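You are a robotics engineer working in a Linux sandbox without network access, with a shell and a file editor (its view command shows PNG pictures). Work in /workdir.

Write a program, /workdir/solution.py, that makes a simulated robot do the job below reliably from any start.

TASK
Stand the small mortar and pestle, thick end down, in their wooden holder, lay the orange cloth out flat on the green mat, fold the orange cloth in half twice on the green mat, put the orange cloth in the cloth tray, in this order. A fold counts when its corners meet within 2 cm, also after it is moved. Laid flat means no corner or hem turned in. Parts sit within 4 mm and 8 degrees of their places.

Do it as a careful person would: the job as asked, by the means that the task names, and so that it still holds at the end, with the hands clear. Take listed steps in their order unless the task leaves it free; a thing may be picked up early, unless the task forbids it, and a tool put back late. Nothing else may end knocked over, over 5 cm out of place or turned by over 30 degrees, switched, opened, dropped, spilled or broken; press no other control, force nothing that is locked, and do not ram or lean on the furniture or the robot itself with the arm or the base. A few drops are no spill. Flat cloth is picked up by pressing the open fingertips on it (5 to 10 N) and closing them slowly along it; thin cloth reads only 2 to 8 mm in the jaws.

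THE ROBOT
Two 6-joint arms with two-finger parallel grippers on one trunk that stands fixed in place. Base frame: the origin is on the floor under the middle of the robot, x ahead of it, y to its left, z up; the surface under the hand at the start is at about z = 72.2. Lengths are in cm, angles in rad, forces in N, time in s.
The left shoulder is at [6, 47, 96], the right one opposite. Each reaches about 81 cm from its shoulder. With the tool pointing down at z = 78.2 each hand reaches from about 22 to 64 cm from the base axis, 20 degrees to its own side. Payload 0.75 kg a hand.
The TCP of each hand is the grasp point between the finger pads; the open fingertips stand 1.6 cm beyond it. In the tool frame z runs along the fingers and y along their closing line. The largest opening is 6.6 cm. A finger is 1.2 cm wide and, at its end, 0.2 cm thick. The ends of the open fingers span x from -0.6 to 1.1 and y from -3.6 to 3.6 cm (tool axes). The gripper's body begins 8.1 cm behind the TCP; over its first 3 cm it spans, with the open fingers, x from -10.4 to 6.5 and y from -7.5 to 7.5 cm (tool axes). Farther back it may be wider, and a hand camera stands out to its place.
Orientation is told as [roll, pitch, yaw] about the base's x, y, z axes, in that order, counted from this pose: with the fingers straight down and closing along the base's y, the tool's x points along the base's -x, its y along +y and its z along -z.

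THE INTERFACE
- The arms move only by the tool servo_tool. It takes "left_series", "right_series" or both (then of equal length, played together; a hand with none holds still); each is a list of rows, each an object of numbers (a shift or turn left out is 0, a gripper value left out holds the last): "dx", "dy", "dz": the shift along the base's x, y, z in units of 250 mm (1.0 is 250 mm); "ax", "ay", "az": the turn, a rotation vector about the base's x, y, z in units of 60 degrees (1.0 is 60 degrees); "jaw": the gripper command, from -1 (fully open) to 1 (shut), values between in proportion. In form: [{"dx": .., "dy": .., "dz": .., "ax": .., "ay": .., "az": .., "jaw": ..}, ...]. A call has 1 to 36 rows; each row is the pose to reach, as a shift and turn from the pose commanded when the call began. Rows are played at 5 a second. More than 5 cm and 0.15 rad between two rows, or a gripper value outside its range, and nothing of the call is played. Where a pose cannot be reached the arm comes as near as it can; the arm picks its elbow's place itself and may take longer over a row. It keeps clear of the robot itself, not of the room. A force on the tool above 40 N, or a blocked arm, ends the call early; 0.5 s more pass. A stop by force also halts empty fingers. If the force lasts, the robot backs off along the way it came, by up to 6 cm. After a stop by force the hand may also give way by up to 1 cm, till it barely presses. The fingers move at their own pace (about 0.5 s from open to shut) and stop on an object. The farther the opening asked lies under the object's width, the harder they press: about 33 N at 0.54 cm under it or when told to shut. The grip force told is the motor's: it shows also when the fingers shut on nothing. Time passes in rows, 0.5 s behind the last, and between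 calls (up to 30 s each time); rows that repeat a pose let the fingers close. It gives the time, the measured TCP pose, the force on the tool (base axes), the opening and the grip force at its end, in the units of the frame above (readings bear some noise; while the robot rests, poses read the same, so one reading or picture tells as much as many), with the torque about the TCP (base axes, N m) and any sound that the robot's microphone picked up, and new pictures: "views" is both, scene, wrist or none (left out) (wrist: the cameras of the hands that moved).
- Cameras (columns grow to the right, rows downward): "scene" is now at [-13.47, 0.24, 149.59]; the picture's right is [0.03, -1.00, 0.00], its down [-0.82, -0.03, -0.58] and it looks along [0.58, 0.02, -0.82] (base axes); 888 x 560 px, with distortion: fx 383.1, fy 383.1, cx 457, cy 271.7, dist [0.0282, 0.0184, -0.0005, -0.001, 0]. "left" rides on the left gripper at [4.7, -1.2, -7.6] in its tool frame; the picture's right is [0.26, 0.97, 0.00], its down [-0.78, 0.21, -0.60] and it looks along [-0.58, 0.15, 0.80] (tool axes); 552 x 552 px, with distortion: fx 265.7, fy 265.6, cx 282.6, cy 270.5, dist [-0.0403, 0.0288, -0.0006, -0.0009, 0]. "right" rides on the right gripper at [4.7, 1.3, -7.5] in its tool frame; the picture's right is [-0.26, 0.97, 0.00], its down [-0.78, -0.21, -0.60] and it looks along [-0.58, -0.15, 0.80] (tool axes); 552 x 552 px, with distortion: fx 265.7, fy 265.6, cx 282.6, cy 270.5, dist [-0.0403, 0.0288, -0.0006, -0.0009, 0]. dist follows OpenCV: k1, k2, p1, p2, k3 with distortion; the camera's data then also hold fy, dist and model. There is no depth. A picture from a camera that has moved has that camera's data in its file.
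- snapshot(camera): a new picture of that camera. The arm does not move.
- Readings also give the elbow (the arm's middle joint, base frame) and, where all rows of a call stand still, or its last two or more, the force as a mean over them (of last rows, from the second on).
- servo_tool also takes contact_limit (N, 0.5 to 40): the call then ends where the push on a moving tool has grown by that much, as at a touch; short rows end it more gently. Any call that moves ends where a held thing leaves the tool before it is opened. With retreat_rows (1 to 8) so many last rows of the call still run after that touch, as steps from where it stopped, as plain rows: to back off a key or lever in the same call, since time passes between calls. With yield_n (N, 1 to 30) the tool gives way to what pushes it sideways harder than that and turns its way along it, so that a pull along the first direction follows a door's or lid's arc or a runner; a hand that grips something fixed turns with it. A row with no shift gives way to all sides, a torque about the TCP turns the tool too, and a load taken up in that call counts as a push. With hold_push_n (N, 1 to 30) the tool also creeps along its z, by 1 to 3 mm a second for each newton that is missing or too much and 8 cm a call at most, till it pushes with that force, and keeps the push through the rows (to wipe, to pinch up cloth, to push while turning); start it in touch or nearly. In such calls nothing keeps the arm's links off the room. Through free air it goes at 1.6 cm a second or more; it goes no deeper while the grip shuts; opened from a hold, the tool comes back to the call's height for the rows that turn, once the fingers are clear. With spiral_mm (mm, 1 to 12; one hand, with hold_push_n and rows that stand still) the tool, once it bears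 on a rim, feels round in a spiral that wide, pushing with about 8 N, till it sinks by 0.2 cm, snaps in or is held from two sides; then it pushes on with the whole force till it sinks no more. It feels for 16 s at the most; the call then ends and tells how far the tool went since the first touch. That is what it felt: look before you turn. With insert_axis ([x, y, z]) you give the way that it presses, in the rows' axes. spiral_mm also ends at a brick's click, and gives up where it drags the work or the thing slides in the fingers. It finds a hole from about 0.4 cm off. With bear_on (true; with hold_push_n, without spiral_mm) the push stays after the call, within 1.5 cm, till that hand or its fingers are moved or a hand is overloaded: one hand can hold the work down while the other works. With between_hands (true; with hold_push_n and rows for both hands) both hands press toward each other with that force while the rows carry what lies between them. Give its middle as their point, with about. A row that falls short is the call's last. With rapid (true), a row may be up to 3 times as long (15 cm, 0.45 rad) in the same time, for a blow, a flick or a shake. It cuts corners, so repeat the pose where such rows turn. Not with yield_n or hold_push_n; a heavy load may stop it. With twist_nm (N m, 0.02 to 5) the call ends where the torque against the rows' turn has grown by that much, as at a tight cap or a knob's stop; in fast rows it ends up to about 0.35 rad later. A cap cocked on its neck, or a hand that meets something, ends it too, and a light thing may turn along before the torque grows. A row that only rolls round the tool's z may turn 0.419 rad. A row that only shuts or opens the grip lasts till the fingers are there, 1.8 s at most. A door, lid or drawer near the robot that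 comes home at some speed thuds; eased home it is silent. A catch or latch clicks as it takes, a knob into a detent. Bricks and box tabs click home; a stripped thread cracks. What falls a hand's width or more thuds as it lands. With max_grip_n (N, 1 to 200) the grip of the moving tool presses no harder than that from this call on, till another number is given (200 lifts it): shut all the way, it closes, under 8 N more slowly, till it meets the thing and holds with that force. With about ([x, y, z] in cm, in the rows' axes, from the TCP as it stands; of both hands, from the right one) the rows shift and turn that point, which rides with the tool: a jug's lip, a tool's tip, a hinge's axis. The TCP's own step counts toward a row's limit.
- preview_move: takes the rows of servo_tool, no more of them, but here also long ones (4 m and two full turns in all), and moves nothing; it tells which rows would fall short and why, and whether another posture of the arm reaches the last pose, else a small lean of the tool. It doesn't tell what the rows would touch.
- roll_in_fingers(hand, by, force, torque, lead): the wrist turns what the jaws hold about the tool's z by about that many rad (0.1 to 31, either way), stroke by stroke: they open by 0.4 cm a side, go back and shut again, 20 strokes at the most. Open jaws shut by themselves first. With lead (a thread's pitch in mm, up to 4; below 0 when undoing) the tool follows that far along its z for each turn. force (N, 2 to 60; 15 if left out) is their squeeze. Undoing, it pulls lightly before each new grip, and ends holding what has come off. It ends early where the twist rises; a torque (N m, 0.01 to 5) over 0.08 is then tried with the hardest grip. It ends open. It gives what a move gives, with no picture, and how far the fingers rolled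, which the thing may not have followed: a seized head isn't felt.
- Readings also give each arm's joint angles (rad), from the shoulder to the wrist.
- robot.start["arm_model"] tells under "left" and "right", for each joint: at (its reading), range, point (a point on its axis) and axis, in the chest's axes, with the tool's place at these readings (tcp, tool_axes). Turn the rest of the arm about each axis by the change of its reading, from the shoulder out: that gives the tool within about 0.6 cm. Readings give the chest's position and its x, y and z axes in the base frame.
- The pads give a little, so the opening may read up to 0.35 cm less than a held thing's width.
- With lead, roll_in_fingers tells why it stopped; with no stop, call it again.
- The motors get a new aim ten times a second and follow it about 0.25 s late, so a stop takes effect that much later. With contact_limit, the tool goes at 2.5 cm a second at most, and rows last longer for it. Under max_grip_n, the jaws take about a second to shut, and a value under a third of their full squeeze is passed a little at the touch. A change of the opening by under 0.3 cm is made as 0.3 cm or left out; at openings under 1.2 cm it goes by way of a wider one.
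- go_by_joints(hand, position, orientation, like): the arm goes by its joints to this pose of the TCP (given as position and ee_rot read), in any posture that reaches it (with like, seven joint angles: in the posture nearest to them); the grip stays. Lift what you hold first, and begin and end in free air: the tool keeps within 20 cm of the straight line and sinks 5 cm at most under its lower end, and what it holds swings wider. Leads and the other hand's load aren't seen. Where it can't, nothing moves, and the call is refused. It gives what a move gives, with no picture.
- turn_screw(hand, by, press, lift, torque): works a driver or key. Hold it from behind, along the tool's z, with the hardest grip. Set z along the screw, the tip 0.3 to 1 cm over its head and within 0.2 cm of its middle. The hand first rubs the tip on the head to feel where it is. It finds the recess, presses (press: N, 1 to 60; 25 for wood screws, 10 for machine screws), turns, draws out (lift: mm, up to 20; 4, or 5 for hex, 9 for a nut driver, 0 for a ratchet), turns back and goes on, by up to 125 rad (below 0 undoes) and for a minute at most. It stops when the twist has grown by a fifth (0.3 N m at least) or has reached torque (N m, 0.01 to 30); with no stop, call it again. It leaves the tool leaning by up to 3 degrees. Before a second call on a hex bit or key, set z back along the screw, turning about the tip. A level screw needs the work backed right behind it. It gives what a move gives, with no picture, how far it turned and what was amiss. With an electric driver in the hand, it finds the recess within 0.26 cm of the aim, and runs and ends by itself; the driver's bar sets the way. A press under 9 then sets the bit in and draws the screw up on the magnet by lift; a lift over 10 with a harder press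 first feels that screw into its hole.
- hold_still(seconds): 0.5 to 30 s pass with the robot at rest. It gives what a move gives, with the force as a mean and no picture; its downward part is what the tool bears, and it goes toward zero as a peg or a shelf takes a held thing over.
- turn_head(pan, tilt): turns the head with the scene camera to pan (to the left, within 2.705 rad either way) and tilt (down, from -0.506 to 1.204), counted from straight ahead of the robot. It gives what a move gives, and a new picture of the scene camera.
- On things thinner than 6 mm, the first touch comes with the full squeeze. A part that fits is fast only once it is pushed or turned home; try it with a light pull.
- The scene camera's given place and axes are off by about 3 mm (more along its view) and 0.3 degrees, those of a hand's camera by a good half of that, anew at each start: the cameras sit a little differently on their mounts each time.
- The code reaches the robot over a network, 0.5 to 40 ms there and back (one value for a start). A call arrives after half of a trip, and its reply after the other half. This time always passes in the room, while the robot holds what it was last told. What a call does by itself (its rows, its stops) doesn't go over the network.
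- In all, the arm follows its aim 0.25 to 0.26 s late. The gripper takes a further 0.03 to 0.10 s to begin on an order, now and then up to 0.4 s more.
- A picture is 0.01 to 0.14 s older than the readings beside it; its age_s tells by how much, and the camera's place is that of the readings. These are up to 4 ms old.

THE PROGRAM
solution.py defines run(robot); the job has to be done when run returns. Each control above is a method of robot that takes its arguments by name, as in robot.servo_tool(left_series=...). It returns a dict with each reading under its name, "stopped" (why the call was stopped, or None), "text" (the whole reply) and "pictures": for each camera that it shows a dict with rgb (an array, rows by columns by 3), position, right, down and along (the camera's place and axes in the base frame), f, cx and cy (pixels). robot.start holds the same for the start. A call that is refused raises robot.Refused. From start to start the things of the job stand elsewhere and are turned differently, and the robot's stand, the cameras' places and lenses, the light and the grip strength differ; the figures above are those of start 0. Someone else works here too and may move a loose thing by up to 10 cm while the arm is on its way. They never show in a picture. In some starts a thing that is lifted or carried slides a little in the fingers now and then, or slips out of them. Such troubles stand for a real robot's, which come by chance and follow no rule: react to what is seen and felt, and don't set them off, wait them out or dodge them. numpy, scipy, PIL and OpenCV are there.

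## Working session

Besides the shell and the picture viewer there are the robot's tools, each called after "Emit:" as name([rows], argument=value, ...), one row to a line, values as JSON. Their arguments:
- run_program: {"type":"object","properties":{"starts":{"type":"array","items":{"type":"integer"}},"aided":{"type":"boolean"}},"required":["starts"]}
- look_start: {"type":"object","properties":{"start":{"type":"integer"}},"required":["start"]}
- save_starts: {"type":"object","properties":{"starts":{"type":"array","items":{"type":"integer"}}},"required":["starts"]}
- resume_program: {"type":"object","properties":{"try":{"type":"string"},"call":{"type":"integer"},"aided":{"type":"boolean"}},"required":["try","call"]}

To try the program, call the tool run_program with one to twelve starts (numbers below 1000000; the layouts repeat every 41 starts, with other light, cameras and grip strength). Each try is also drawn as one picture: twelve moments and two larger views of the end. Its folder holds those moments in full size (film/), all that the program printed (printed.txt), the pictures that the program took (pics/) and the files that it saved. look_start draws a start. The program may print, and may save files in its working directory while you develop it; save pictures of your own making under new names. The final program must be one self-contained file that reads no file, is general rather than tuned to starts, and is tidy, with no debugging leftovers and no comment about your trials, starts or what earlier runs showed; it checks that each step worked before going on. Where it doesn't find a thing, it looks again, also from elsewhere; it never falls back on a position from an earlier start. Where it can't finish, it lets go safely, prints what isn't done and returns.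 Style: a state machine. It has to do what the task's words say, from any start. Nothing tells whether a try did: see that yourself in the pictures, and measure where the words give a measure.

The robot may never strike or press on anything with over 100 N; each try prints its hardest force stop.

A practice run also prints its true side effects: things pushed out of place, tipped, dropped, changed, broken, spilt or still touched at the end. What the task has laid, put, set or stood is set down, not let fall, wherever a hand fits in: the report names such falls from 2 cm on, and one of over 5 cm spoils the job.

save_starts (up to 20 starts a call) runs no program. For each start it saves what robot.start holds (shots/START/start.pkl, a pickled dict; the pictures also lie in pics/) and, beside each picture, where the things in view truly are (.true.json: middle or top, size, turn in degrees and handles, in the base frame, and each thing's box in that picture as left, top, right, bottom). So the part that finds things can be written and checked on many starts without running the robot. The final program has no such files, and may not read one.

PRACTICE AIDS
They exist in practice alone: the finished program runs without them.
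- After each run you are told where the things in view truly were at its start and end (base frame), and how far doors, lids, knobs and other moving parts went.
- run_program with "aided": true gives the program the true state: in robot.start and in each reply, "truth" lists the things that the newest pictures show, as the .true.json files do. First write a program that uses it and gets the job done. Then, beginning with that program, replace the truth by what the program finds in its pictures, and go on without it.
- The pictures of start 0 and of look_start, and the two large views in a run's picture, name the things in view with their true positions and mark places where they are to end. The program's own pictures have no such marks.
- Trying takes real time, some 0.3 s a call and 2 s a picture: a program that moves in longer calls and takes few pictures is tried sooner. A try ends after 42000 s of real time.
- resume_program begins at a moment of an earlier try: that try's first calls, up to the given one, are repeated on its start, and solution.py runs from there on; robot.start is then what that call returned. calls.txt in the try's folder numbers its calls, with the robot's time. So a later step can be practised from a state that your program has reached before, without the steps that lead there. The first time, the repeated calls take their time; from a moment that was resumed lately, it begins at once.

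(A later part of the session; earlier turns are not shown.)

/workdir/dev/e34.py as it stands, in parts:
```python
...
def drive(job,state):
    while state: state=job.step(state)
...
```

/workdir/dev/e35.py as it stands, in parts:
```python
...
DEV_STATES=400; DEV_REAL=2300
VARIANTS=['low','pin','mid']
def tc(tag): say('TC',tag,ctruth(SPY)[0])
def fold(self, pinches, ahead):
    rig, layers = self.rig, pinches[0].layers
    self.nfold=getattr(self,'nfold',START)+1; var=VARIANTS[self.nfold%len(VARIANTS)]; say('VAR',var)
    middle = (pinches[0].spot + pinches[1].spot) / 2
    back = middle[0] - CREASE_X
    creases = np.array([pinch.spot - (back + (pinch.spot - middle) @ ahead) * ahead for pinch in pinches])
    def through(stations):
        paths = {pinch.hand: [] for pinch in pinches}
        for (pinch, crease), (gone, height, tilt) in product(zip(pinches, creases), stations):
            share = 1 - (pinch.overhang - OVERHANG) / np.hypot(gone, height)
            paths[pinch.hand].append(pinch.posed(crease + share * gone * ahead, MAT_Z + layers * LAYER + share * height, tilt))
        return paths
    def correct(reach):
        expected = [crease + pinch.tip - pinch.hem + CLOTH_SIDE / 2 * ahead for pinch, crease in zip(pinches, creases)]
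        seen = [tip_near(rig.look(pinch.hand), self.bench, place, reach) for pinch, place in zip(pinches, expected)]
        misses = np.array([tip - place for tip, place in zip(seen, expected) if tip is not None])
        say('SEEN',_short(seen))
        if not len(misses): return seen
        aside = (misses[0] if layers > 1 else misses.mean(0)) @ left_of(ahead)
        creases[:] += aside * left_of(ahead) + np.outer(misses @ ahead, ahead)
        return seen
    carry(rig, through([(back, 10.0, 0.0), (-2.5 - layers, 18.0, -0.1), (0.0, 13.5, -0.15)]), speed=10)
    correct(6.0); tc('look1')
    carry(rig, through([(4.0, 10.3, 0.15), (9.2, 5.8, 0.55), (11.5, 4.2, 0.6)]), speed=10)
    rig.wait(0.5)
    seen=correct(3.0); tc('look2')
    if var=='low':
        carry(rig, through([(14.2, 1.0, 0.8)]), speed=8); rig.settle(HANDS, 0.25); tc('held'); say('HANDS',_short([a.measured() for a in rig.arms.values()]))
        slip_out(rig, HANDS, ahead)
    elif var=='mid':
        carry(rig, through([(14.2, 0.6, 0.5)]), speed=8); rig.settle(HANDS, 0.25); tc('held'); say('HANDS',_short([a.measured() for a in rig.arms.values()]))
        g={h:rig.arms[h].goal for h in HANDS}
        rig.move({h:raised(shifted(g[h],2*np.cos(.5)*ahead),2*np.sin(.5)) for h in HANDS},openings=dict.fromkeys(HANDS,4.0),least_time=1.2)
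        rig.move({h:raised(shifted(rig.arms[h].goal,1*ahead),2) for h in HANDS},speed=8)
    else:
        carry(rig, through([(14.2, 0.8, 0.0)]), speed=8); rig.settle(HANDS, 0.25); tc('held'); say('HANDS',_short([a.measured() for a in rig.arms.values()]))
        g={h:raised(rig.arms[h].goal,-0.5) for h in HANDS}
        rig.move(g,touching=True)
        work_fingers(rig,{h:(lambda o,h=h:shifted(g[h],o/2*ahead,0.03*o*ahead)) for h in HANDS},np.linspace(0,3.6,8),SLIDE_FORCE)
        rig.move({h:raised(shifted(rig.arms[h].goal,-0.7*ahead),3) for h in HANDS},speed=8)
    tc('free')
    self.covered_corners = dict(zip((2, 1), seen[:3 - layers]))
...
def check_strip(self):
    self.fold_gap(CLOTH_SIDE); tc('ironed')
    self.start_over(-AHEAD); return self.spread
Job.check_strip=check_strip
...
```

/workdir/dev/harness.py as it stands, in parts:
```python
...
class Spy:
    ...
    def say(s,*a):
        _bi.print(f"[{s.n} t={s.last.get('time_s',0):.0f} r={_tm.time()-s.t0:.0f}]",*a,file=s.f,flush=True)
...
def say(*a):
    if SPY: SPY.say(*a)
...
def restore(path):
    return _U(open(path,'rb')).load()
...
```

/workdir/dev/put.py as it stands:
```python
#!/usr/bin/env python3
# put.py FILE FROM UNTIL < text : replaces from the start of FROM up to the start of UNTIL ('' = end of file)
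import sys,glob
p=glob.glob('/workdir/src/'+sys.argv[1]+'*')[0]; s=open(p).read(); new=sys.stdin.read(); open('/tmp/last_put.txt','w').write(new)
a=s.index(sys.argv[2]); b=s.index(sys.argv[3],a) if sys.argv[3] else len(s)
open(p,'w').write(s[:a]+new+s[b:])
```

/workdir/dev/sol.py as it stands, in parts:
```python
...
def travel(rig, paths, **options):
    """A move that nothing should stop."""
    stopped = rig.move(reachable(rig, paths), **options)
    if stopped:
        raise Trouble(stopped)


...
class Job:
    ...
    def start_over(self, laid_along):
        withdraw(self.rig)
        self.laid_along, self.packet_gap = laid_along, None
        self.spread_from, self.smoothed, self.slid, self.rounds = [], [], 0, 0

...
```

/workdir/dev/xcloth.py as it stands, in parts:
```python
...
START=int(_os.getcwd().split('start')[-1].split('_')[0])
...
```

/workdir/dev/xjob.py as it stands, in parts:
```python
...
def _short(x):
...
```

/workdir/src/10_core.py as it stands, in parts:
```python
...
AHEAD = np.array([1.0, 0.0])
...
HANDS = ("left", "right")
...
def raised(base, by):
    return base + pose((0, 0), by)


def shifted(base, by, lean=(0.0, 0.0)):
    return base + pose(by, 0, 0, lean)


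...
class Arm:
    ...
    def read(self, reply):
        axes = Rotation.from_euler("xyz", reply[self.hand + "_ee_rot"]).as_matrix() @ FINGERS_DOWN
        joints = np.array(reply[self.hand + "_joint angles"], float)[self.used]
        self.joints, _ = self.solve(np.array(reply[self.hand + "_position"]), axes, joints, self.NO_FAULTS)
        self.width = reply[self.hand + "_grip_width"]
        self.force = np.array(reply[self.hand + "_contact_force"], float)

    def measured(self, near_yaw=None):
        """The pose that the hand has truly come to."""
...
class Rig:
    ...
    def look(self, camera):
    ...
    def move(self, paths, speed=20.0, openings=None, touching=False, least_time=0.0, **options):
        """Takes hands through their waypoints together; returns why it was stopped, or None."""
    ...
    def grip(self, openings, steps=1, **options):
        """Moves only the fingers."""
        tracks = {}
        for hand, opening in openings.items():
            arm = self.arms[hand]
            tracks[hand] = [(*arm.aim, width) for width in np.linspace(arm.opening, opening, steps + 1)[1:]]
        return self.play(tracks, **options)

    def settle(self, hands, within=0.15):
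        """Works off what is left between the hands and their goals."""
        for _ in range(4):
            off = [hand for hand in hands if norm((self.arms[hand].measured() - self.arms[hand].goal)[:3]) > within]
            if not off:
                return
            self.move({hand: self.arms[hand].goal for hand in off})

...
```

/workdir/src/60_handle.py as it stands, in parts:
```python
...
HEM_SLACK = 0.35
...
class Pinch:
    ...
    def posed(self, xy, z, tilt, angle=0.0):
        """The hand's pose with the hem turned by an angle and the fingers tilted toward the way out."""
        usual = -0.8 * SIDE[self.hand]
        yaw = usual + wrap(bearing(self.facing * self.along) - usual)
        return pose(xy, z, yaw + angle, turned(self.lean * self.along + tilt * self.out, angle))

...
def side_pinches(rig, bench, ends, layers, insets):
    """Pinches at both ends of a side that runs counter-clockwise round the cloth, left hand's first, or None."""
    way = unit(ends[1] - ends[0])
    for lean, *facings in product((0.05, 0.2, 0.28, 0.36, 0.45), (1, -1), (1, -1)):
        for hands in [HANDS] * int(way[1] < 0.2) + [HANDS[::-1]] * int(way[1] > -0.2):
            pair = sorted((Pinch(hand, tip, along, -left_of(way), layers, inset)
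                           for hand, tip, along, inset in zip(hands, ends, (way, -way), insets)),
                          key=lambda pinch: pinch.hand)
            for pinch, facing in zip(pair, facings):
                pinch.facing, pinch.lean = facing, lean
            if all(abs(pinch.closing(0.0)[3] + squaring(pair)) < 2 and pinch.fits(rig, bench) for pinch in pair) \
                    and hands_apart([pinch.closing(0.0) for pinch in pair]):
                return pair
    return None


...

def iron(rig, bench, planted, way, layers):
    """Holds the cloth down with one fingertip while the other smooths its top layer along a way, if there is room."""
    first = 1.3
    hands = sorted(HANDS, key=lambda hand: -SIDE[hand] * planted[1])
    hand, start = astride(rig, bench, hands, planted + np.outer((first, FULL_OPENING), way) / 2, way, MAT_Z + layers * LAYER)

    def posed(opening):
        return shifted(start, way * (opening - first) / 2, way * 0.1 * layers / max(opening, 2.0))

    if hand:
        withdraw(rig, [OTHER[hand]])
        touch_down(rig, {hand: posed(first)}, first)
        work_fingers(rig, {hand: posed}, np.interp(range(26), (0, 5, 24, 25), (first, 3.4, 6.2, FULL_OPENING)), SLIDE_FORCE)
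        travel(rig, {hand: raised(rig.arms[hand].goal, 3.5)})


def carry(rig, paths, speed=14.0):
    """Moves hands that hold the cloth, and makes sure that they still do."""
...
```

Emit:
run_program(starts=[128,129,130,131,132,133,134,135,136,137,138,139], aided=true)

```text
start 128: the program ran to its end; ended at 753 s after 430 calls; force stops 0; side effects: none; picture: runs/087_start128/film.png
truly, at the start (base frame, cm): small cream mortar middle [25.4, 21.0, 73.7], turned -96.0 degrees; small cream pestle middle [25.1, 28.3, 75.5], turned -97.0 degrees; orange cloth middle [40.5, 25.7, 73.9], its own corners [[45.3, 21.0, 72.3], [36.0, 20.7, 72.1], [41.4, 18.0, 77.3], [47.0, 36.7, 72.1]], 27% lying open; green mat top [36.5, -7.0, 72.2], turned -90.0 degrees; cloth tray top [40.0, -39.5, 72.4], turned -90.0 degrees; cloth tray middle [40.0, -39.5, 73.2], turned -90.0 degrees; wooden mortar holder middle [23.0, -38.5, 73.7], turned -90.0 degrees; leaflet middle [71.1, -4.0, 85.3], turned 90.0 degrees
truly, at the end (base frame, cm): small cream mortar middle [22.9, -34.5, 74.5], turned -92.0 degrees; small cream pestle middle [23.0, -43.5, 76.3], turned -95.0 degrees; orange cloth middle [33.5, -4.0, 72.5], its own corners [[41.1, 11.5, 72.4], [40.5, 11.0, 73.7], [40.9, -18.9, 73.0], [41.3, -19.4, 73.1]], 51% lying open; green mat top [36.5, -7.0, 72.2], turned -90.0 degrees; cloth tray top [40.0, -39.5, 72.4], turned -90.0 degrees; wooden mortar holder middle [22.9, -38.6, 73.7], turned -90.0 degrees; cloth tray middle [40.0, -39.5, 73.2], turned -90.0 degrees

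start 129: the program ran to its end; ended at 762 s after 426 calls; force stops 0; side effects: none; picture: runs/087_start129/film.png
truly, at the start (base frame, cm): small cream mortar middle [33.3, 34.3, 73.7], turned -107.0 degrees; small cream pestle middle [25.7, 46.7, 75.5], turned 114.0 degrees; orange cloth middle [46.1, 40.1, 74.2], its own corners [[52.3, 38.0, 72.2], [44.3, 33.7, 72.1], [43.5, 42.2, 75.4], [45.5, 54.4, 72.1]], 21% lying open; green mat top [41.5, 8.0, 72.2], turned -90.0 degrees; cloth tray top [45.0, -24.5, 72.4], turned -90.0 degrees; wooden mortar holder middle [28.0, -23.5, 73.7], turned -90.0 degrees; cloth tray middle [45.0, -24.5, 73.2], turned -90.0 degrees
truly, at the end (base frame, cm): small cream mortar middle [28.3, -19.2, 74.5], turned -111.0 degrees; small cream pestle middle [28.3, -28.2, 76.3], turned 115.0 degrees; orange cloth middle [44.9, 9.2, 72.8], its own corners [[53.1, -9.2, 72.5], [27.4, 5.1, 73.8], [53.0, 18.5, 74.3], [57.5, 20.0, 75.0]], 68% lying open; green mat top [41.5, 8.0, 72.2], turned -90.0 degrees; cloth tray top [45.0, -24.5, 72.4], turned -90.0 degrees; wooden mortar holder middle [28.2, -23.4, 73.7], turned -91.0 degrees; cloth tray middle [45.0, -24.5, 73.2], turned -90.0 degrees

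start 130: the program ran to its end; ended at 750 s after 416 calls; force stops 0; side effects: none; picture: runs/087_start130/film.png
truly, at the start (base frame, cm): small cream mortar middle [26.0, 38.3, 73.7], turned -70.0 degrees; small cream pestle middle [26.4, 50.8, 75.5], turned -6.0 degrees; orange cloth middle [48.7, 43.8, 74.2], its own corners [[54.7, 39.8, 72.1], [46.8, 34.9, 72.1], [44.1, 41.0, 77.0], [53.9, 55.8, 72.1]], 22% lying open; green mat top [41.5, 8.0, 72.2], turned -90.0 degrees; cloth tray top [45.0, -24.5, 72.4], turned -90.0 degrees; wooden mortar holder middle [28.0, -23.5, 73.7], turned -90.0 degrees; cloth tray middle [45.0, -24.5, 73.2], turned -90.0 degrees
truly, at the end (base frame, cm): small cream mortar middle [28.2, -19.0, 74.5], turned -61.0 degrees; small cream pestle middle [28.1, -27.9, 76.3], turned -3.0 degrees; orange cloth middle [34.9, 8.6, 72.5], its own corners [[44.0, 23.1, 72.3], [43.4, 22.4, 73.4], [41.2, -6.8, 72.7], [41.3, -7.5, 72.3]], 51% lying open; green mat top [41.5, 8.0, 72.2], turned -90.0 degrees; cloth tray top [45.0, -24.5, 72.4], turned -90.0 degrees; wooden mortar holder middle [28.1, -23.2, 73.7], turned -91.0 degrees; cloth tray middle [45.0, -24.5, 73.2], turned -90.0 degrees

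start 131: the program ran to its end; ended at 685 s after 398 calls; force stops 0; side effects: none; picture: runs/087_start131/film.png
truly, at the start (base frame, cm): small cream mortar middle [32.5, 35.2, 73.7], turned -96.0 degrees; small cream pestle middle [27.6, 46.5, 75.5], turned 39.0 degrees; orange cloth middle [47.3, 43.9, 74.1], its own corners [[53.7, 40.7, 72.5], [46.0, 34.6, 72.1], [45.0, 45.0, 78.5], [51.3, 57.1, 72.2]], 22% lying open; green mat top [41.5, 8.0, 72.2], turned -90.0 degrees; cloth tray top [45.0, -24.5, 72.4], turned -90.0 degrees; wooden mortar holder middle [28.0, -23.5, 73.7], turned -90.0 degrees; cloth tray middle [45.0, -24.5, 73.2], turned -90.0 degrees
truly, at the end (base frame, cm): small cream mortar middle [28.3, -19.1, 74.5], turned -94.0 degrees; small cream pestle middle [28.4, -28.1, 76.3], turned 38.0 degrees; orange cloth middle [39.2, -4.3, 73.2], its own corners [[60.2, -8.1, 72.8], [32.6, -10.9, 73.6], [37.5, 6.1, 73.8], [29.1, -11.2, 72.3]], 35% lying open; green mat top [41.5, 8.0, 72.2], turned -90.0 degrees; cloth tray top [46.0, -24.2, 72.4], turned -90.0 degrees; wooden mortar holder middle [28.3, -23.4, 73.7], turned -90.0 degrees; cloth tray middle [46.0, -24.2, 73.2], turned -90.0 degrees

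start 132: the program ran to its end; ended at 686 s after 388 calls; force stops 0; side effects: none; picture: runs/087_start132/film.png
truly, at the start (base frame, cm): small cream mortar middle [31.2, 35.5, 73.7], turned -95.0 degrees; small cream pestle middle [24.6, 34.8, 75.5], turned -112.0 degrees; orange cloth middle [47.7, 41.5, 73.9], its own corners [[53.8, 38.5, 72.3], [44.0, 34.8, 72.1], [42.8, 40.3, 76.3], [53.7, 51.7, 72.1]], 20% lying open; green mat top [41.5, 8.0, 72.2], turned -90.0 degrees; cloth tray top [45.0, -24.5, 72.4], turned -90.0 degrees; wooden mortar holder middle [28.0, -23.5, 73.7], turned -90.0 degrees; cloth tray middle [45.0, -24.5, 73.2], turned -90.0 degrees
truly, at the end (base frame, cm): small cream mortar middle [28.1, -19.3, 74.5], turned -92.0 degrees; small cream pestle middle [27.9, -28.4, 76.3], turned -112.0 degrees; orange cloth middle [42.8, 16.2, 73.2], its own corners [[52.4, 15.8, 73.7], [48.2, 35.1, 73.5], [37.0, 27.1, 72.4], [31.7, 0.0, 74.0]], 58% lying open; green mat top [41.5, 8.0, 72.2], turned -90.0 degrees; cloth tray top [45.0, -24.5, 72.4], turned -90.0 degrees; wooden mortar holder middle [28.0, -23.6, 73.7], turned -90.0 degrees; cloth tray middle [45.0, -24.5, 73.2], turned -90.0 degrees

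start 133: the program ran to its end; ended at 699 s after 388 calls; force stops 0; side effects: none; picture: runs/087_start133/film.png
truly, at the start (base frame, cm): small cream mortar middle [25.7, 35.1, 73.7], turned -73.0 degrees; small cream pestle middle [45.6, 34.0, 75.5], turned -92.0 degrees; orange cloth middle [40.1, 44.7, 74.1], its own corners [[46.8, 42.3, 72.5], [38.5, 37.4, 72.1], [37.8, 44.1, 79.0], [44.4, 56.1, 72.1]], 22% lying open; green mat top [41.5, 8.0, 72.2], turned -90.0 degrees; cloth tray top [45.0, -24.5, 72.4], turned -90.0 degrees; wooden mortar holder middle [28.0, -23.5, 73.7], turned -90.0 degrees; cloth tray middle [45.0, -24.5, 73.2], turned -90.0 degrees
truly, at the end (base frame, cm): small cream mortar middle [28.2, -19.1, 74.5], turned -73.0 degrees; small cream pestle middle [28.2, -28.2, 76.3], turned -90.0 degrees; orange cloth middle [45.1, 14.2, 73.3], its own corners [[43.1, 17.6, 72.3], [48.0, 33.9, 72.9], [37.2, 21.0, 72.8], [40.4, -5.0, 72.3]], 56% lying open; green mat top [41.5, 8.0, 72.2], turned -90.0 degrees; cloth tray top [45.0, -24.5, 72.4], turned -90.0 degrees; wooden mortar holder middle [28.1, -23.4, 73.7], turned -90.0 degrees; cloth tray middle [45.0, -24.5, 73.2], turned -90.0 degrees

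start 134: the program ran to its end; ended at 752 s after 428 calls; force stops 0; side effects: none; picture: runs/087_start134/film.png
truly, at the start (base frame, cm): small cream mortar middle [26.0, 36.5, 73.7], turned -98.0 degrees; small cream pestle middle [34.3, 55.0, 75.5], turned -49.0 degrees; orange cloth middle [47.7, 42.7, 74.0], its own corners [[52.3, 38.8, 72.2], [43.6, 35.4, 72.1], [51.7, 35.9, 77.2], [53.9, 51.6, 72.1]], 26% lying open; green mat top [41.5, 8.0, 72.2], turned -90.0 degrees; cloth tray top [45.0, -24.5, 72.4], turned -90.0 degrees; wooden mortar holder middle [28.0, -23.5, 73.7], turned -90.0 degrees; cloth tray middle [45.0, -24.5, 73.2], turned -90.0 degrees
truly, at the end (base frame, cm): small cream mortar middle [28.1, -19.2, 74.5], turned -90.0 degrees; small cream pestle middle [28.2, -28.2, 76.3], turned -60.0 degrees; orange cloth middle [45.0, 18.0, 72.8], its own corners [[40.4, 13.0, 72.4], [50.6, 38.6, 72.5], [40.0, 17.6, 72.3], [44.4, -3.6, 72.3]], 64% lying open; green mat top [41.5, 8.0, 72.2], turned -90.0 degrees; cloth tray top [45.0, -24.5, 72.4], turned -90.0 degrees; wooden mortar holder middle [28.1, -23.4, 73.7], turned -90.0 degrees; cloth tray middle [45.0, -24.5, 73.2], turned -90.0 degrees

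start 135: the program ran to its end; ended at 692 s after 394 calls; force stops 0; side effects: none; picture: runs/087_start135/film.png
truly, at the start (base frame, cm): small cream mortar middle [22.4, 29.6, 73.7], turned -96.0 degrees; small cream pestle middle [24.2, 36.1, 75.5], turned -118.0 degrees; orange cloth middle [38.6, 37.3, 73.8], its own corners [[44.8, 34.3, 72.4], [36.8, 30.4, 72.1], [47.1, 38.0, 73.1], [42.5, 49.9, 72.2]], 25% lying open; green mat top [36.5, 3.0, 72.2], turned -90.0 degrees; cloth tray top [40.0, -29.5, 72.4], turned -90.0 degrees; wooden mortar holder middle [23.0, -28.5, 73.7], turned -90.0 degrees; cloth tray middle [40.0, -29.5, 73.2], turned -90.0 degrees
truly, at the end (base frame, cm): small cream mortar middle [23.1, -24.3, 74.5], turned -74.0 degrees; small cream pestle middle [22.7, -33.4, 76.3], turned -120.0 degrees; orange cloth middle [43.3, 2.0, 73.1], its own corners [[31.9, -10.7, 72.9], [46.6, -10.7, 74.2], [41.5, 15.7, 72.7], [40.5, 19.5, 72.3]], 40% lying open; green mat top [36.5, 3.0, 72.2], turned -90.0 degrees; cloth tray top [40.0, -29.5, 72.4], turned -90.0 degrees; wooden mortar holder middle [22.9, -28.6, 73.7], turned -91.0 degrees; cloth tray middle [40.0, -29.5, 73.2], turned -90.0 degrees

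start 136: the program ran to its end; ended at 773 s after 446 calls; force stops 0; side effects: none; picture: runs/087_start136/film.png
truly, at the start (base frame, cm): small cream mortar middle [28.1, 38.0, 73.7], turned -101.0 degrees; small cream pestle middle [28.9, 46.3, 75.5], turned 32.0 degrees; orange cloth middle [46.5, 43.6, 74.1], its own corners [[53.2, 41.7, 72.1], [46.2, 34.4, 72.1], [47.3, 39.5, 78.2], [44.9, 57.1, 72.1]], 23% lying open; green mat top [41.5, 8.0, 72.2], turned -90.0 degrees; cloth tray top [45.0, -24.5, 72.4], turned -90.0 degrees; wooden mortar holder middle [28.0, -23.5, 73.7], turned -90.0 degrees; cloth tray middle [45.0, -24.5, 73.2], turned -90.0 degrees
truly, at the end (base frame, cm): small cream mortar middle [28.1, -19.1, 74.5], turned -101.0 degrees; small cream pestle middle [28.0, -28.2, 76.3], turned 31.0 degrees; orange cloth middle [35.2, 7.1, 72.5], its own corners [[39.9, -9.1, 72.5], [39.8, -8.7, 73.6], [44.0, 19.0, 74.9], [44.2, 21.8, 73.1]], 49% lying open; green mat top [41.5, 8.0, 72.2], turned -90.0 degrees; cloth tray top [45.0, -24.5, 72.4], turned -90.0 degrees; wooden mortar holder middle [28.1, -23.4, 73.7], turned -90.0 degrees; cloth tray middle [45.0, -24.5, 73.2], turned -90.0 degrees

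start 137: the program ran to its end; ended at 669 s after 386 calls; force stops 0; side effects: none; picture: runs/087_start137/film.png
truly, at the start (base frame, cm): small cream mortar middle [25.1, 22.6, 73.7], turned -112.0 degrees; small cream pestle middle [26.8, 36.7, 75.5], turned 151.0 degrees; orange cloth middle [39.9, 27.1, 74.1], its own corners [[46.4, 26.9, 72.1], [46.1, 20.7, 72.1], [32.7, 24.3, 72.1], [40.7, 40.9, 72.2]], 23% lying open; green mat top [36.5, -7.0, 72.2], turned -90.0 degrees; cloth tray top [40.0, -39.5, 72.4], turned -90.0 degrees; leaflet middle [71.1, -4.0, 85.3], turned 90.0 degrees; cloth tray middle [40.0, -39.5, 73.2], turned -90.0 degrees; wooden mortar holder middle [23.0, -38.5, 73.7], turned -90.0 degrees
truly, at the end (base frame, cm): small cream mortar middle [23.1, -34.4, 74.5], turned -119.0 degrees; small cream pestle middle [23.1, -43.4, 76.3], turned -175.0 degrees; orange cloth middle [38.4, -4.6, 73.0], its own corners [[42.5, -19.8, 72.4], [44.0, 9.3, 73.7], [43.7, 10.5, 72.3], [44.1, -19.4, 72.7]], 34% lying open; green mat top [36.5, -7.0, 72.2], turned -90.0 degrees; cloth tray top [40.0, -39.5, 72.4], turned -90.0 degrees; wooden mortar holder middle [23.1, -38.6, 73.7], turned -90.0 degrees; cloth tray middle [40.0, -39.5, 73.2], turned -90.0 degrees

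start 138: the program ran to its end; ended at 804 s after 415 calls; force stops 0; side effects: none; picture: runs/087_start138/film.png
truly, at the start (base frame, cm): small cream mortar middle [32.1, 30.8, 73.7], turned -106.0 degrees; small cream pestle middle [32.1, 43.8, 75.5], turned -51.0 degrees; orange cloth middle [45.2, 36.4, 74.3], its own corners [[51.0, 33.8, 72.1], [41.7, 29.6, 72.1], [41.5, 34.0, 79.6], [49.8, 49.9, 72.1]], 22% lying open; green mat top [41.5, 3.0, 72.2], turned -90.0 degrees; cloth tray top [45.0, -29.5, 72.4], turned -90.0 degrees; wooden mortar holder middle [28.0, -28.5, 73.7], turned -90.0 degrees; cloth tray middle [45.0, -29.5, 73.2], turned -90.0 degrees
truly, at the end (base frame, cm): small cream mortar middle [28.1, -24.2, 74.5], turned -107.0 degrees; small cream pestle middle [27.9, -33.4, 76.3], turned -51.0 degrees; orange cloth middle [43.7, -0.8, 72.6], its own corners [[29.4, -17.2, 72.3], [57.8, -12.4, 72.3], [59.0, 14.3, 72.9], [32.2, 10.9, 72.3]], 88% lying open; green mat top [41.5, 3.0, 72.2], turned -90.0 degrees; cloth tray top [45.0, -29.5, 72.4], turned -90.0 degrees; wooden mortar holder middle [28.0, -28.5, 73.7], turned -91.0 degrees; cloth tray middle [45.0, -29.5, 73.2], turned -90.0 degrees

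start 139: the program ran to its end; ended at 630 s after 363 calls; force stops 0; side effects: none; picture: runs/087_start139/film.png
truly, at the start (base frame, cm): small cream mortar middle [24.8, 31.3, 73.7], turned -21.0 degrees; small cream pestle middle [26.2, 41.0, 75.5], turned 66.0 degrees; orange cloth middle [40.8, 33.9, 74.3], its own corners [[47.3, 31.9, 72.1], [40.1, 25.5, 72.1], [39.6, 29.5, 78.6], [41.8, 47.0, 72.2]], 22% lying open; green mat top [36.5, -2.0, 72.2], turned -90.0 degrees; cloth tray top [40.0, -34.5, 72.4], turned -90.0 degrees; wooden mortar holder middle [23.0, -33.5, 73.7], turned -90.0 degrees
truly, at the end (base frame, cm): small cream mortar middle [22.8, -29.4, 74.5], turned -22.0 degrees; small cream pestle middle [22.7, -38.4, 76.3], turned 79.0 degrees; orange cloth middle [42.8, 4.9, 73.3], its own corners [[46.6, -11.9, 72.8], [35.9, -1.6, 72.8], [34.5, 16.7, 73.4], [36.0, 8.5, 72.3]], 33% lying open; green mat top [36.5, -2.0, 72.2], turned -90.0 degrees; cloth tray top [40.0, -34.5, 72.4], turned -90.0 degrees; wooden mortar holder middle [22.8, -33.6, 73.7], turned -91.0 degrees; cloth tray middle [40.0, -34.5, 73.2], turned -90.0 degrees
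```

```bash
cd /workdir; python3 dev/seq.py '087*' | sed 's/sv .* r s \([0-9]\)/\1/' | cut -c1-330; cd dev; cat > f5.py <<'E'
import sys,glob,re,numpy as np
np.set_printoptions(precision=1,suppress=True,linewidth=200)
def folds(pat):
    for d in sorted(glob.glob('/workdir/runs/'+pat)):
        cur=None
        for l in open(d+'/log.txt'):
            if ' VAR ' in l: cur=dict(run=d.split('/')[-1],id=d[-3:].strip('t')+'@'+l[1:4],var=l.split()[-1],seen=[],n=[])
            if cur is None: continue
            if ' SEEN ' in l: cur['seen'].append(eval(l.split('SEEN')[1])); cur['n'].append(int(l[1:].split()[0]))
            if ' HANDS ' in l: cur['hands']=np.array(eval(l.split('HANDS')[1]))
            if ' TC ' in l:
                tag,v=l.split(' TC ')[1].split(' ',1); cur[tag]=np.array(eval(v))
                if tag=='ironed':
                    b=cur['look1']; o=np.argsort(-b[:,2]); cur['top']=sorted(o[:2],key=lambda i:-b[i,1]); cur['bot']=sorted(o[2:],key=lambda i:-b[i,1])
                    yield cur; cur=None
if __name__=='__main__':
  f=lambda v:'(%s)'%' '.join('%4.1f'%x for x in v)
  print('final(x y z) | held-hand x | drag x | iron x | bottom moved after look1, look2 | seen1 err, seen2 err (vs final)')
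  for c in sorted(folds(sys.argv[1]),key=lambda c:c['var']):
    for k in range(2):
        t,b=c['top'][k],c['bot'][k]; I=c['ironed']
        print(c['var'],c['id'],'LR'[k],f(I[t]-I[b]),f(c['held'][t]-c['hands'][k][:3]),'%4.1f %4.1f'%((c['free']-c['held'])[t,0],(I-c['free'])[t,0]),f([(c['look2']-c['look1'])[b,0],(I-c['look2'])[b,0]]),*[f(s[k]-I[b,:2]) if s[k] else None for s in c['seen']])
E
python3 f5.py '087*'
```

```text
128 r=2300: 27 D 43 S 37 S 55 S 83 S 96 F1@261 [2.7/0.9] [0.8/0.9] S 40 S 40 S 93 M@349 95 F1@387 [1.0/1.5] [0.8/1.5] S CUT
129 r=2402: 21 D 32 S 48 S 48 S 97 F1@231 [3.8/2.6] [0.5/2.6] S 99 F1@289 !the right hand cannot reach [41.5 -9.  73.! 62 S !the hands cannot slide the cloth from wher! 62 D 51 S 65 S 100 M@364 100 F1@374 [1.9/2.6] [5.0/2.6] S 68 S CUT
130 r=2317: 22 D 43 S 84 S S 69 S S 89 M@247 88 S 89 M@284 96 F1@324 !the right hand cannot reach [42.6 -7.2 73.! 46 S 81 S 98 F1@377 [1.3/1.4] [1.0/1.4] S CUT
131 r=2304: 22 D 38 S 47 S 96 F1@240 [2.0/2.0] [1.6/2.0] S 40 S 36 S D 51 S 58 S 94 M@363 94 S S 35 D CUT
132 r=2302: 20 D 41 S 94 F1@211 [0.5/0.8] [0.5/0.8] S 48 S 44 S 50 D 39 S D 37 S 44 S 64 S S 43 D 58 S CUT
133 r=2343: 22 D 33 S D 47 S 73 S S 83 S 56 D 36 S 41 S 71 S S 89 M@324 87 S 93 M@356 99 F1@363 !the right hand cannot reach [42.4 -8.3 74.! 56 S CUT
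134 r=2486: 26 D 40 S 48 S 82 S S S 97 F1@247 [1.7/1.3] [2.6/1.3] S 40 S 47 S 97 F1@335 [3.7/2.9] [2.8/2.9] S 40 S 96 F1@403 !the right hand cannot reach [41.2 -5.5 73.! 64 S CUT
135 r=2331: 25 D 41 S 64 S 100 F1@218 [1.0/0.9] [0.8/0.9] S 43 S 42 S 95 F1@320 [4.5/3.0] [3.7/3.0] S 45 S 40 S CUT
136 r=2490: 23 D 55 S 52 S 98 F1@239 !the right hand cannot reach [42.4 -7.  73.! 47 S 55 S 98 F1@304 [3.8/2.7] [2.4/2.7] S 44 S 52 S 43 S 98 F1@402 [4.4/3.3] [0.5/3.3] S CUT
137 r=2373: 23 D 35 S 46 S 55 S !a hand fell short! 32 S 41 S 32 S 37 D 34 S 91 M@315 97 F1@328 [3.0/1.7] [1.2/1.7] S 34 S CUT
138 r=2446: 22 D 41 S 38 S 56 S 86 M@226 87 S 86 M@278 97 M@303 98 S S 94 M@344 93 S S 89 M@388 88 S CUT
139 r=2339: 22 D 34 S 51 S 43 S 43 D 42 S 47 S 65 S S D 34 S 26 S 25 S 33 S CUT
final(x y z) | held-hand x | drag x | iron x | bottom moved after look1, look2 | seen1 err, seen2 err (vs final)
low 128@274 L ( 0.1 -0.8  0.5) ( 0.9  0.6  1.7)  3.1  0.0 ( 0.0  2.7) (-2.2  0.4) (-2.4  0.4)
low 128@274 R (-0.4  0.4  0.2) (-0.2 -1.0  0.5)  0.4 -0.1 (-0.1 -0.4) ( 1.1  0.6) ( 1.0  0.6)
low 129@381 L ( 0.2 -0.8 -0.6) ( 1.4  2.2  0.8)  1.1  0.0 ( 0.0  0.6) ( 0.0  0.0) (-0.9 -0.4)
low 129@381 R (-2.6  0.4  0.2) ( 1.0 -1.1 -0.8)  3.1 -0.8 ( 0.0  4.3) (-4.2 -0.6) (-4.5 -0.6)
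low 130@384 L (-0.6 -0.7  1.1) ( 0.4  0.4 -0.0)  1.0  0.8 ( 0.0  0.8) (-1.3  0.7) (-1.2  0.7)
low 130@384 R (-0.1  0.7  0.4) ( 1.9 -2.5 -0.3)  0.0  0.0 ( 0.0 -0.5) (-1.0  0.6) (-0.8  0.8)
low 131@247 L ( 1.4 -1.1  0.8) ( 0.8  1.9  0.8)  0.8  1.7 ( 0.0  0.0) ( 0.6 -0.6) (-0.5 -0.4)
low 131@247 R (-0.1 -0.3  0.1) ( 0.8 -0.7  0.5)  2.5 -0.1 ( 0.0  1.2) (-0.7 -0.4) (-1.9 -0.4)
low 134@260 L (-0.3 -1.3  0.2) ( 1.0  1.7  0.5)  0.8 -0.1 ( 0.0 -0.6) ( 0.9 -0.7) (-0.4 -0.5)
low 134@260 R (-0.3  0.9  0.8) ( 0.8 -1.9  1.3)  3.3  0.1 ( 0.0  3.0) (-2.7  0.2) (-2.9  0.4)
low 136@311 L (-2.3  0.5 -1.4) ( 0.8  1.5  0.5)  1.2 -0.3 (-0.2  1.6) (-1.4  1.1) (-2.1  1.1)
low 136@311 R (-0.9  1.6  1.3) ( 0.1 -0.7 -0.2)  1.0  0.4 ( 0.1  0.9) (-0.8  0.1) (-1.0 -0.1)
low 137@341 L (-0.4 -1.4  0.8) ( 1.0  1.7  1.3)  3.2  0.4 ( 0.0  3.5) (-3.8 -0.1) (-3.6 -0.2)
low 137@341 R (-0.8  0.2 -0.3) ( 0.7 -0.6  0.7)  0.4  0.1 ( 0.0  0.5) ( 0.6  0.4) (-0.8  0.0)
mid 135@333 L ( 0.3 -1.5  0.2) ( 1.0  1.1  0.7)  0.7 -0.3 (-0.3 -0.7) ( 1.1  0.2) ( 0.2  0.2)
mid 135@333 R (-1.7  1.2  2.2) ( 0.4 -2.2  0.2)  0.2  1.2 ( 0.4  1.9) (-2.1  0.2) (-2.0  0.1)
pin 128@400 L (-0.6 -0.5  1.3) (-0.5  1.6  0.7)  1.2  1.1 ( 0.0  1.2) (-0.7  0.2) (-0.7  0.3)
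pin 128@400 R (-0.4  0.5 -0.1) (-0.7 -1.2  0.6)  1.5  0.0 (-0.1  0.0) ( 1.6  0.4) ( 0.5  0.2)
pin 129@244 L ( 2.3 -1.2  0.0) ( 0.3  1.2  1.2)  5.0  0.3 ( 0.0  1.2) (-0.9 -0.1) (-1.6  0.0)
pin 129@244 R ( 0.4 -0.6  1.1) ( 0.1 -1.2  0.7)  0.8  1.3 ( 0.0  0.6) (-0.4 -0.3) (-0.3 -0.3)
pin 132@218 L ( 0.1 -0.3  0.7) (-0.7  0.8  0.7)  1.5 -0.3 ( 0.0 -0.5) ( 1.8 -0.5) ( 1.0 -0.6)
pin 132@218 R (-0.2  0.2  0.7) (-1.1 -0.8  1.4)  2.0  0.9 ( 0.0  0.8) ( 0.3 -0.4) (-0.3 -0.3)
pin 134@342 L ( 0.7  0.4  1.6) ( 0.3  0.7  0.9)  0.3  5.3 (-0.1  2.8) (-2.8  1.2) (-3.6  1.3)
pin 134@342 R ( 1.6  2.0  1.3) (-0.1 -0.4 -0.4)  0.7  2.4 ( 0.0  0.1) (-0.1  0.1) (-0.0  0.2)
pin 135@231 L ( 0.2 -0.2  0.9) ( 0.2  1.3 -0.5)  1.6  1.2 ( 0.0  0.9) (-0.7  0.1) (-1.3  0.1)
pin 135@231 R ( 0.1  0.6  0.1) ( 0.3 -1.8  1.6)  1.9 -0.1 ( 0.0 -0.2) ( 0.1 -0.0) (-0.3 -0.0)
pin 136@415 L (-0.2 -2.8  1.8) ( 0.4  1.1  1.2)  2.7  0.0 ( 0.0  1.5) (-0.6 -0.1) (-1.6 -0.1)
pin 136@415 R (-0.1  0.4  1.1) ( 0.1 -1.1 -0.2)  0.2  0.9 ( 0.0 -0.9) ( 0.9  0.0) ( 0.4 -0.0)
```

```bash
cd /workdir/dev; python3 - <<'E'
from f5 import *
n=np.linalg.norm
for c in folds('087*'):
    t,b=c['top'],c['bot']
    print(c['id'],c['var'],'hands %.1f'%n((c['hands'][0]-c['hands'][1])[:2]),'top held/ironed %.1f %.1f'%tuple(n((c[k][t[0]]-c[k][t[1]])[:2]) for k in('held','ironed')),'bot %.1f %.1f'%tuple(n((c[k][b[0]]-c[k][b[1]])[:2]) for k in('held','ironed')),c['hands'][:,[2,4,5]].round(2).tolist())
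E
```

```text
128@274 low hands 26.5 top held/ironed 28.1 30.1 bot 31.2 31.3 [[73.38, -0.64, -0.22], [73.34, -0.75, 0.11]]
128@400 pin hands 26.0 top held/ironed 28.7 29.9 bot 31.1 30.9 [[73.08, -0.01, -0.06], [73.12, -0.0, 0.06]]
129@244 pin hands 26.5 top held/ironed 28.9 30.4 bot 30.9 30.9 [[73.17, -0.0, -0.06], [73.28, 0.0, 0.06]]
129@381 low hands 24.2 top held/ironed 27.5 29.2 bot 30.6 30.7 [[73.35, -0.78, -0.08], [73.32, -0.56, 0.34]]
130@384 low hands 24.9 top held/ironed 27.8 29.3 bot 30.5 30.7 [[73.21, -0.78, -0.02], [73.21, -0.58, 0.41]]
131@247 low hands 26.2 top held/ironed 28.7 30.2 bot 30.7 30.9 [[73.36, -0.8, -0.09], [73.41, -0.75, 0.11]]
132@218 pin hands 26.3 top held/ironed 27.9 30.4 bot 30.9 30.9 [[73.13, -0.0, -0.06], [73.12, -0.0, 0.06]]
134@260 low hands 25.9 top held/ironed 29.5 29.3 bot 31.3 31.4 [[73.38, -0.8, -0.05], [73.42, -0.61, 0.3]]
134@342 pin hands 26.5 top held/ironed 27.6 28.8 bot 30.8 30.6 [[73.18, 0.0, -0.06], [73.09, 0.0, 0.06]]
135@231 pin hands 26.5 top held/ironed 29.6 30.1 bot 31.1 30.9 [[73.15, 0.0, -0.06], [73.15, -0.0, 0.06]]
135@333 mid hands 24.9 top held/ironed 28.1 28.1 bot 31.3 31.0 [[72.97, -0.5, -0.07], [73.04, -0.51, 0.05]]
136@311 low hands 26.2 top held/ironed 28.4 28.9 bot 29.6 30.0 [[73.48, -0.81, -0.01], [73.29, -0.61, 0.34]]
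136@415 pin hands 25.4 top held/ironed 27.6 28.0 bot 31.5 31.2 [[73.16, -0.01, -0.06], [73.07, -0.0, 0.06]]
137@341 low hands 26.0 top held/ironed 28.3 29.7 bot 30.6 31.3 [[73.48, -0.64, -0.22], [73.29, -0.77, 0.11]]
```

```bash
cd /workdir; python3 dev/put.py 60 'def iron(' 'def iron(' <<'E' || true
E
python3 - <<'E'
s=open('/workdir/src/60_handle.py').read()
if 'def draw_taut' not in s:
    s=s.replace('def iron(','''def draw_taut(rig, pinches):
    """Feels how far apart a hem lets the two hands go, and brings them a little closer than that."""
    starts = {pinch.hand: rig.arms[pinch.hand].goal for pinch in pinches}
    rig.move({pinch.hand: shifted(starts[pinch.hand], -1.3 * pinch.along) for pinch in pinches}, speed=3, touching=True)
    for pinch in pinches:
        shift = ((rig.arms[pinch.hand].measured() - starts[pinch.hand])[:2] @ pinch.along + HEM_SLACK) * pinch.along
        pinch.hem, starts[pinch.hand] = pinch.hem + shift, shifted(starts[pinch.hand], shift)
    carry(rig, starts)


def iron(''',1)
    open('/workdir/src/60_handle.py','w').write(s)
s=open('/workdir/dev/e35.py').read()
a=s.index("    carry(rig, through([(back, 10.0"); b=s.index("    tc('free')")
s=s[:a]+'''    carry(rig, through([(back, 10.0, 0.0), (-2.5 - layers, 18.0, -0.1), (0.0, 13.5, -0.15)]), speed=10)
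    seen=correct(6.0); tc('look1'); say('SEEN',_short(seen)); tc('look2')
    H,T,OPEN,T2,FWD,UPW=PAR[var]
    carry(rig, through([(4.0, 10.3, 0.15), (9.2, 5.8, 0.6), (13.9, H, T)]), speed=10)
    rig.settle(HANDS, 0.25); tc('held'); say('HANDS',_short([a.measured() for a in rig.arms.values()]))
    pics(rig)
    rig.grip(dict.fromkeys(HANDS, OPEN), steps=2); tc('opened'); pics(rig)
    g={h:rig.arms[h].goal for h in HANDS}
    travel(rig,{p.hand:p.posed(g[p.hand][:2]+FWD*ahead,g[p.hand][2]+UPW,T2) for p in pinches}); tc('turned'); pics(rig)
    travel(rig,{h:raised(shifted(rig.arms[h].goal,1.0*ahead),2.5) for h in HANDS},speed=8)
'''+s[b:]
s=s.replace("    middle = (pinches[0].spot","    draw_taut(rig,pinches)\n    middle = (pinches[0].spot")
s=s.replace("VARIANTS=['low','pin','mid']","PAR={'up':(2.8,0.8,2.0,0.0,0.3,0.0)}\nVARIANTS=['up']\ndef pics(rig):\n    for h in HANDS: rig.look(h)")
s=s.replace("self.start_over(-AHEAD); return self.spread","return None")
s+='''
STATES={21:('086',269),23:('086',282),20:('086',236),25:('086',366),126:('086',290),24:('086',308),26:('086',295),22:('086',306)}
def main(robot):
    r,n=STATES[START]; job,name=restore(f'/workdir/runs/{r}_start{START}/ck/{n}.pkl')
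    job.shade=None; drive(job,job.fold_once)
'''
open('/workdir/dev/e36.py','w').write(s)
E
grep -c "def iron" src/60_handle.py; dev/b dev/e36.py
```

```text
1
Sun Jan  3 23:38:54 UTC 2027
```

Emit:
resume_program(try="086_start21", call=269, aided=true)

```text
start 21: the program ran to its end; ended at 465 s after 40 calls; force stops 0; side effects: none; picture: runs/088_start21/film.png
truly, at the start (base frame, cm): small cream mortar middle [32.0, 36.7, 73.7], turned -96.0 degrees; small cream pestle middle [23.7, 37.1, 75.5], turned -73.0 degrees; orange cloth middle [48.7, 45.0, 74.2], its own corners [[55.9, 42.3, 72.3], [49.0, 36.3, 72.1], [49.4, 40.2, 80.1], [50.8, 58.2, 72.1]], 23% lying open; green mat top [41.5, 8.0, 72.2], turned -90.0 degrees; cloth tray top [45.0, -24.5, 72.4], turned -90.0 degrees; wooden mortar holder middle [28.0, -23.5, 73.7], turned -90.0 degrees; cloth tray middle [45.0, -24.5, 73.2], turned -90.0 degrees
truly, at the end (base frame, cm): small cream mortar middle [28.1, -19.0, 74.5], turned -80.0 degrees; small cream pestle middle [28.2, -28.0, 76.3], turned -60.0 degrees; orange cloth middle [35.5, 6.2, 72.5], its own corners [[43.8, -8.7, 72.9], [43.6, -8.6, 72.7], [41.2, 22.1, 72.4], [42.9, 21.6, 72.7]], 50% lying open; green mat top [41.5, 8.0, 72.2], turned -90.0 degrees; cloth tray top [45.0, -24.5, 72.4], turned -90.0 degrees; cloth tray middle [45.0, -24.5, 73.2], turned -90.0 degrees; wooden mortar holder middle [28.1, -23.2, 73.7], turned -89.0 degrees; leaflet middle [76.1, 11.0, 85.3], turned 90.0 degrees
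```

Emit:
resume_program(try="086_start23", call=282, aided=true)

```text
start 23: the program ran to its end; ended at 500 s after 47 calls; force stops 0; side effects: none; picture: runs/089_start23/film.png
truly, at the start (base frame, cm): small cream mortar middle [23.4, 31.2, 73.7], turned -99.0 degrees; small cream pestle middle [24.2, 42.8, 75.5], turned 47.0 degrees; orange cloth middle [39.4, 36.1, 74.1], its own corners [[46.3, 33.0, 72.1], [38.9, 25.6, 72.1], [33.5, 34.7, 74.4], [41.8, 49.3, 72.1]], 20% lying open; green mat top [36.5, 3.0, 72.2], turned -90.0 degrees; cloth tray top [40.0, -29.5, 72.4], turned -90.0 degrees; wooden mortar holder middle [23.0, -28.5, 73.7], turned -90.0 degrees; cloth tray middle [40.0, -29.5, 73.2], turned -90.0 degrees
truly, at the end (base frame, cm): small cream mortar middle [22.9, -24.5, 74.5], turned -112.0 degrees; small cream pestle middle [22.7, -33.6, 76.3], turned 150.0 degrees; orange cloth middle [34.0, 2.6, 72.6], its own corners [[41.3, -12.7, 72.3], [42.3, -11.8, 72.3], [42.9, 16.7, 72.7], [39.6, 18.4, 72.6]], 50% lying open; green mat top [36.5, 3.0, 72.2], turned -90.0 degrees; cloth tray top [40.0, -29.5, 72.4], turned -90.0 degrees; cloth tray middle [40.0, -29.5, 73.2], turned -90.0 degrees; wooden mortar holder middle [22.9, -28.8, 73.7], turned -91.0 degrees; leaflet middle [71.1, 6.0, 85.3], turned 90.0 degrees; brass foil cassette middle [81.5, -23.5, 74.9], turned 90.0 degrees
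```

```bash
cd /workdir/dev; ls -d ../runs/08[89]*; python3 f5.py '08[89]*'; grep -h "TC \|TROUBLE\|HANDS" ../runs/08[89]*/log.txt | cut -c1-200
```

```text
../runs/088_start21
../runs/089_start23
final(x y z) | held-hand x | drag x | iron x | bottom moved after look1, look2 | seen1 err, seen2 err (vs final)
up 21@7 t L ( 1.7 -0.5  0.3) ( 1.2  0.8  1.1)  2.9 -0.2 ( 0.0  0.0) (-0.3 -0.0) (-0.3 -0.0)
up 21@7 t R ( 0.2 -0.1  0.2) ( 1.4 -1.5  0.8)  0.9 -0.2 ( 0.0  0.4) (-0.1 -0.1) (-0.1 -0.1)
up 23@13  L ( 3.3 -1.7  0.1) ( 0.9  0.5  0.6)  4.1  0.0 ( 0.0  0.5) ( 0.1  0.2) ( 0.1  0.2)
up 23@13  R ( 1.0  0.9  0.0) ( 1.4 -1.8  1.1)  1.2 -0.1 ( 0.0 -0.3) ( 0.3  0.4) ( 0.3  0.4)
[12 t=409 r=51] TC look1 [[26.7, -8.5, 87.2], [43.2, -8.9, 73.4], [41.2, 22.2, 72.9], [25.8, 20.9, 86.9]]
[12 t=409 r=51] TC look2 [[26.7, -8.5, 87.2], [43.2, -8.9, 73.4], [41.2, 22.2, 72.9], [25.8, 20.9, 86.9]]
[13 t=412 r=61] TC held [[43.1, -8.5, 75.8], [43.5, -9.0, 73.4], [41.2, 22.2, 72.9], [40.2, 21.2, 76.2]]
[13 t=412 r=61] HANDS [[39.0, 20.37, 75.12, -1.53, -0.79, -0.09], [41.71, -7.04, 75.02, 1.59, -0.56, 0.31]]
[16 t=414 r=66] TC opened [[43.4, -8.6, 74.5], [43.5, -8.9, 73.6], [41.2, 22.2, 72.9], [41.0, 20.4, 76.4]]
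[19 t=416 r=74] TC turned [[44.0, -9.1, 73.0], [43.8, -9.0, 72.7], [41.2, 22.2, 72.7], [40.9, 19.5, 75.2]]
[22 t=418 r=77] TC free [[44.0, -9.1, 73.0], [43.8, -9.0, 72.7], [41.3, 22.3, 72.4], [43.1, 21.7, 72.6]]
[40 t=465 r=173] TC ironed [[43.8, -8.7, 72.9], [43.6, -8.6, 72.7], [41.2, 22.1, 72.4], [42.9, 21.6, 72.7]]
[18 t=442 r=109] TC look1 [[41.6, -12.9, 72.3], [25.9, -12.2, 87.8], [26.3, 15.4, 86.7], [39.1, 18.3, 73.7]]
[18 t=442 r=109] TC look2 [[41.6, -12.9, 72.3], [25.9, -12.2, 87.8], [26.3, 15.4, 86.7], [39.1, 18.3, 73.7]]
[20 t=446 r=130] TC held [[41.6, -12.9, 72.3], [41.2, -11.2, 76.2], [38.8, 16.9, 75.6], [39.2, 18.5, 73.7]]
[20 t=446 r=130] HANDS [[37.93, 16.44, 75.04, -1.54, -0.8, -0.08], [39.78, -9.45, 75.08, 1.59, -0.67, 0.2]]
[23 t=448 r=141] TC opened [[41.6, -12.9, 72.3], [41.7, -11.1, 75.5], [39.4, 18.2, 75.2], [39.7, 18.7, 72.7]]
[26 t=450 r=155] TC turned [[41.6, -12.9, 72.3], [41.2, -11.1, 76.0], [39.5, 17.8, 76.2], [39.4, 18.6, 73.4]]
[29 t=452 r=164] TC free [[41.6, -12.9, 72.3], [42.4, -11.9, 72.3], [42.9, 17.1, 72.8], [39.6, 18.7, 72.7]]
[47 t=500 r=296] TC ironed [[41.3, -12.7, 72.3], [42.3, -11.8, 72.3], [42.9, 16.7, 72.7], [39.6, 18.4, 72.6]]
```

```bash
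cd /workdir/dev; cat tips.py; python3 tips.py 6 230 90 '088*:01[4-9]_left' '088*:02[01]_left' '089*:02[1-8]_left' '088*:01[4-9]_right' '088*:02[01]_right' '089*:02[1-8]_right'
```

```text
# tips.py cols size half run:pat.. : crops round the fingertips, upright
from vw import *
cols,size,half=map(int,sys.argv[1:4]); ims=[]
for v in [v for a in sys.argv[4:] for v in views(*a.split(':'))]:
    if v.tool is None: ims.append(shown(v)); continue
    im=v.rgb.copy(); t=thing(v,'orange cloth')
    if t:
        for i,u in enumerate(v.pixels(t['own_corners'])): cv2.circle(im,pt(u),3,[(255,0,0),(0,0,255),(255,255,255),(255,0,255)][i],1)
    c=v.pixels(v.tool[0]+v.tool[1]@FINGERTIP)
    im=np.ascontiguousarray(cv2.getRectSubPix(im,(2*half,int(1.6*half)),tuple(map(float,c)))[::-1,::-1]); cv2.putText(im,v.name,(2,12),0,0.4,(255,255,0),1); ims.append(im)
mont(ims,cols=cols,size=(size,int(size*0.8)))
```

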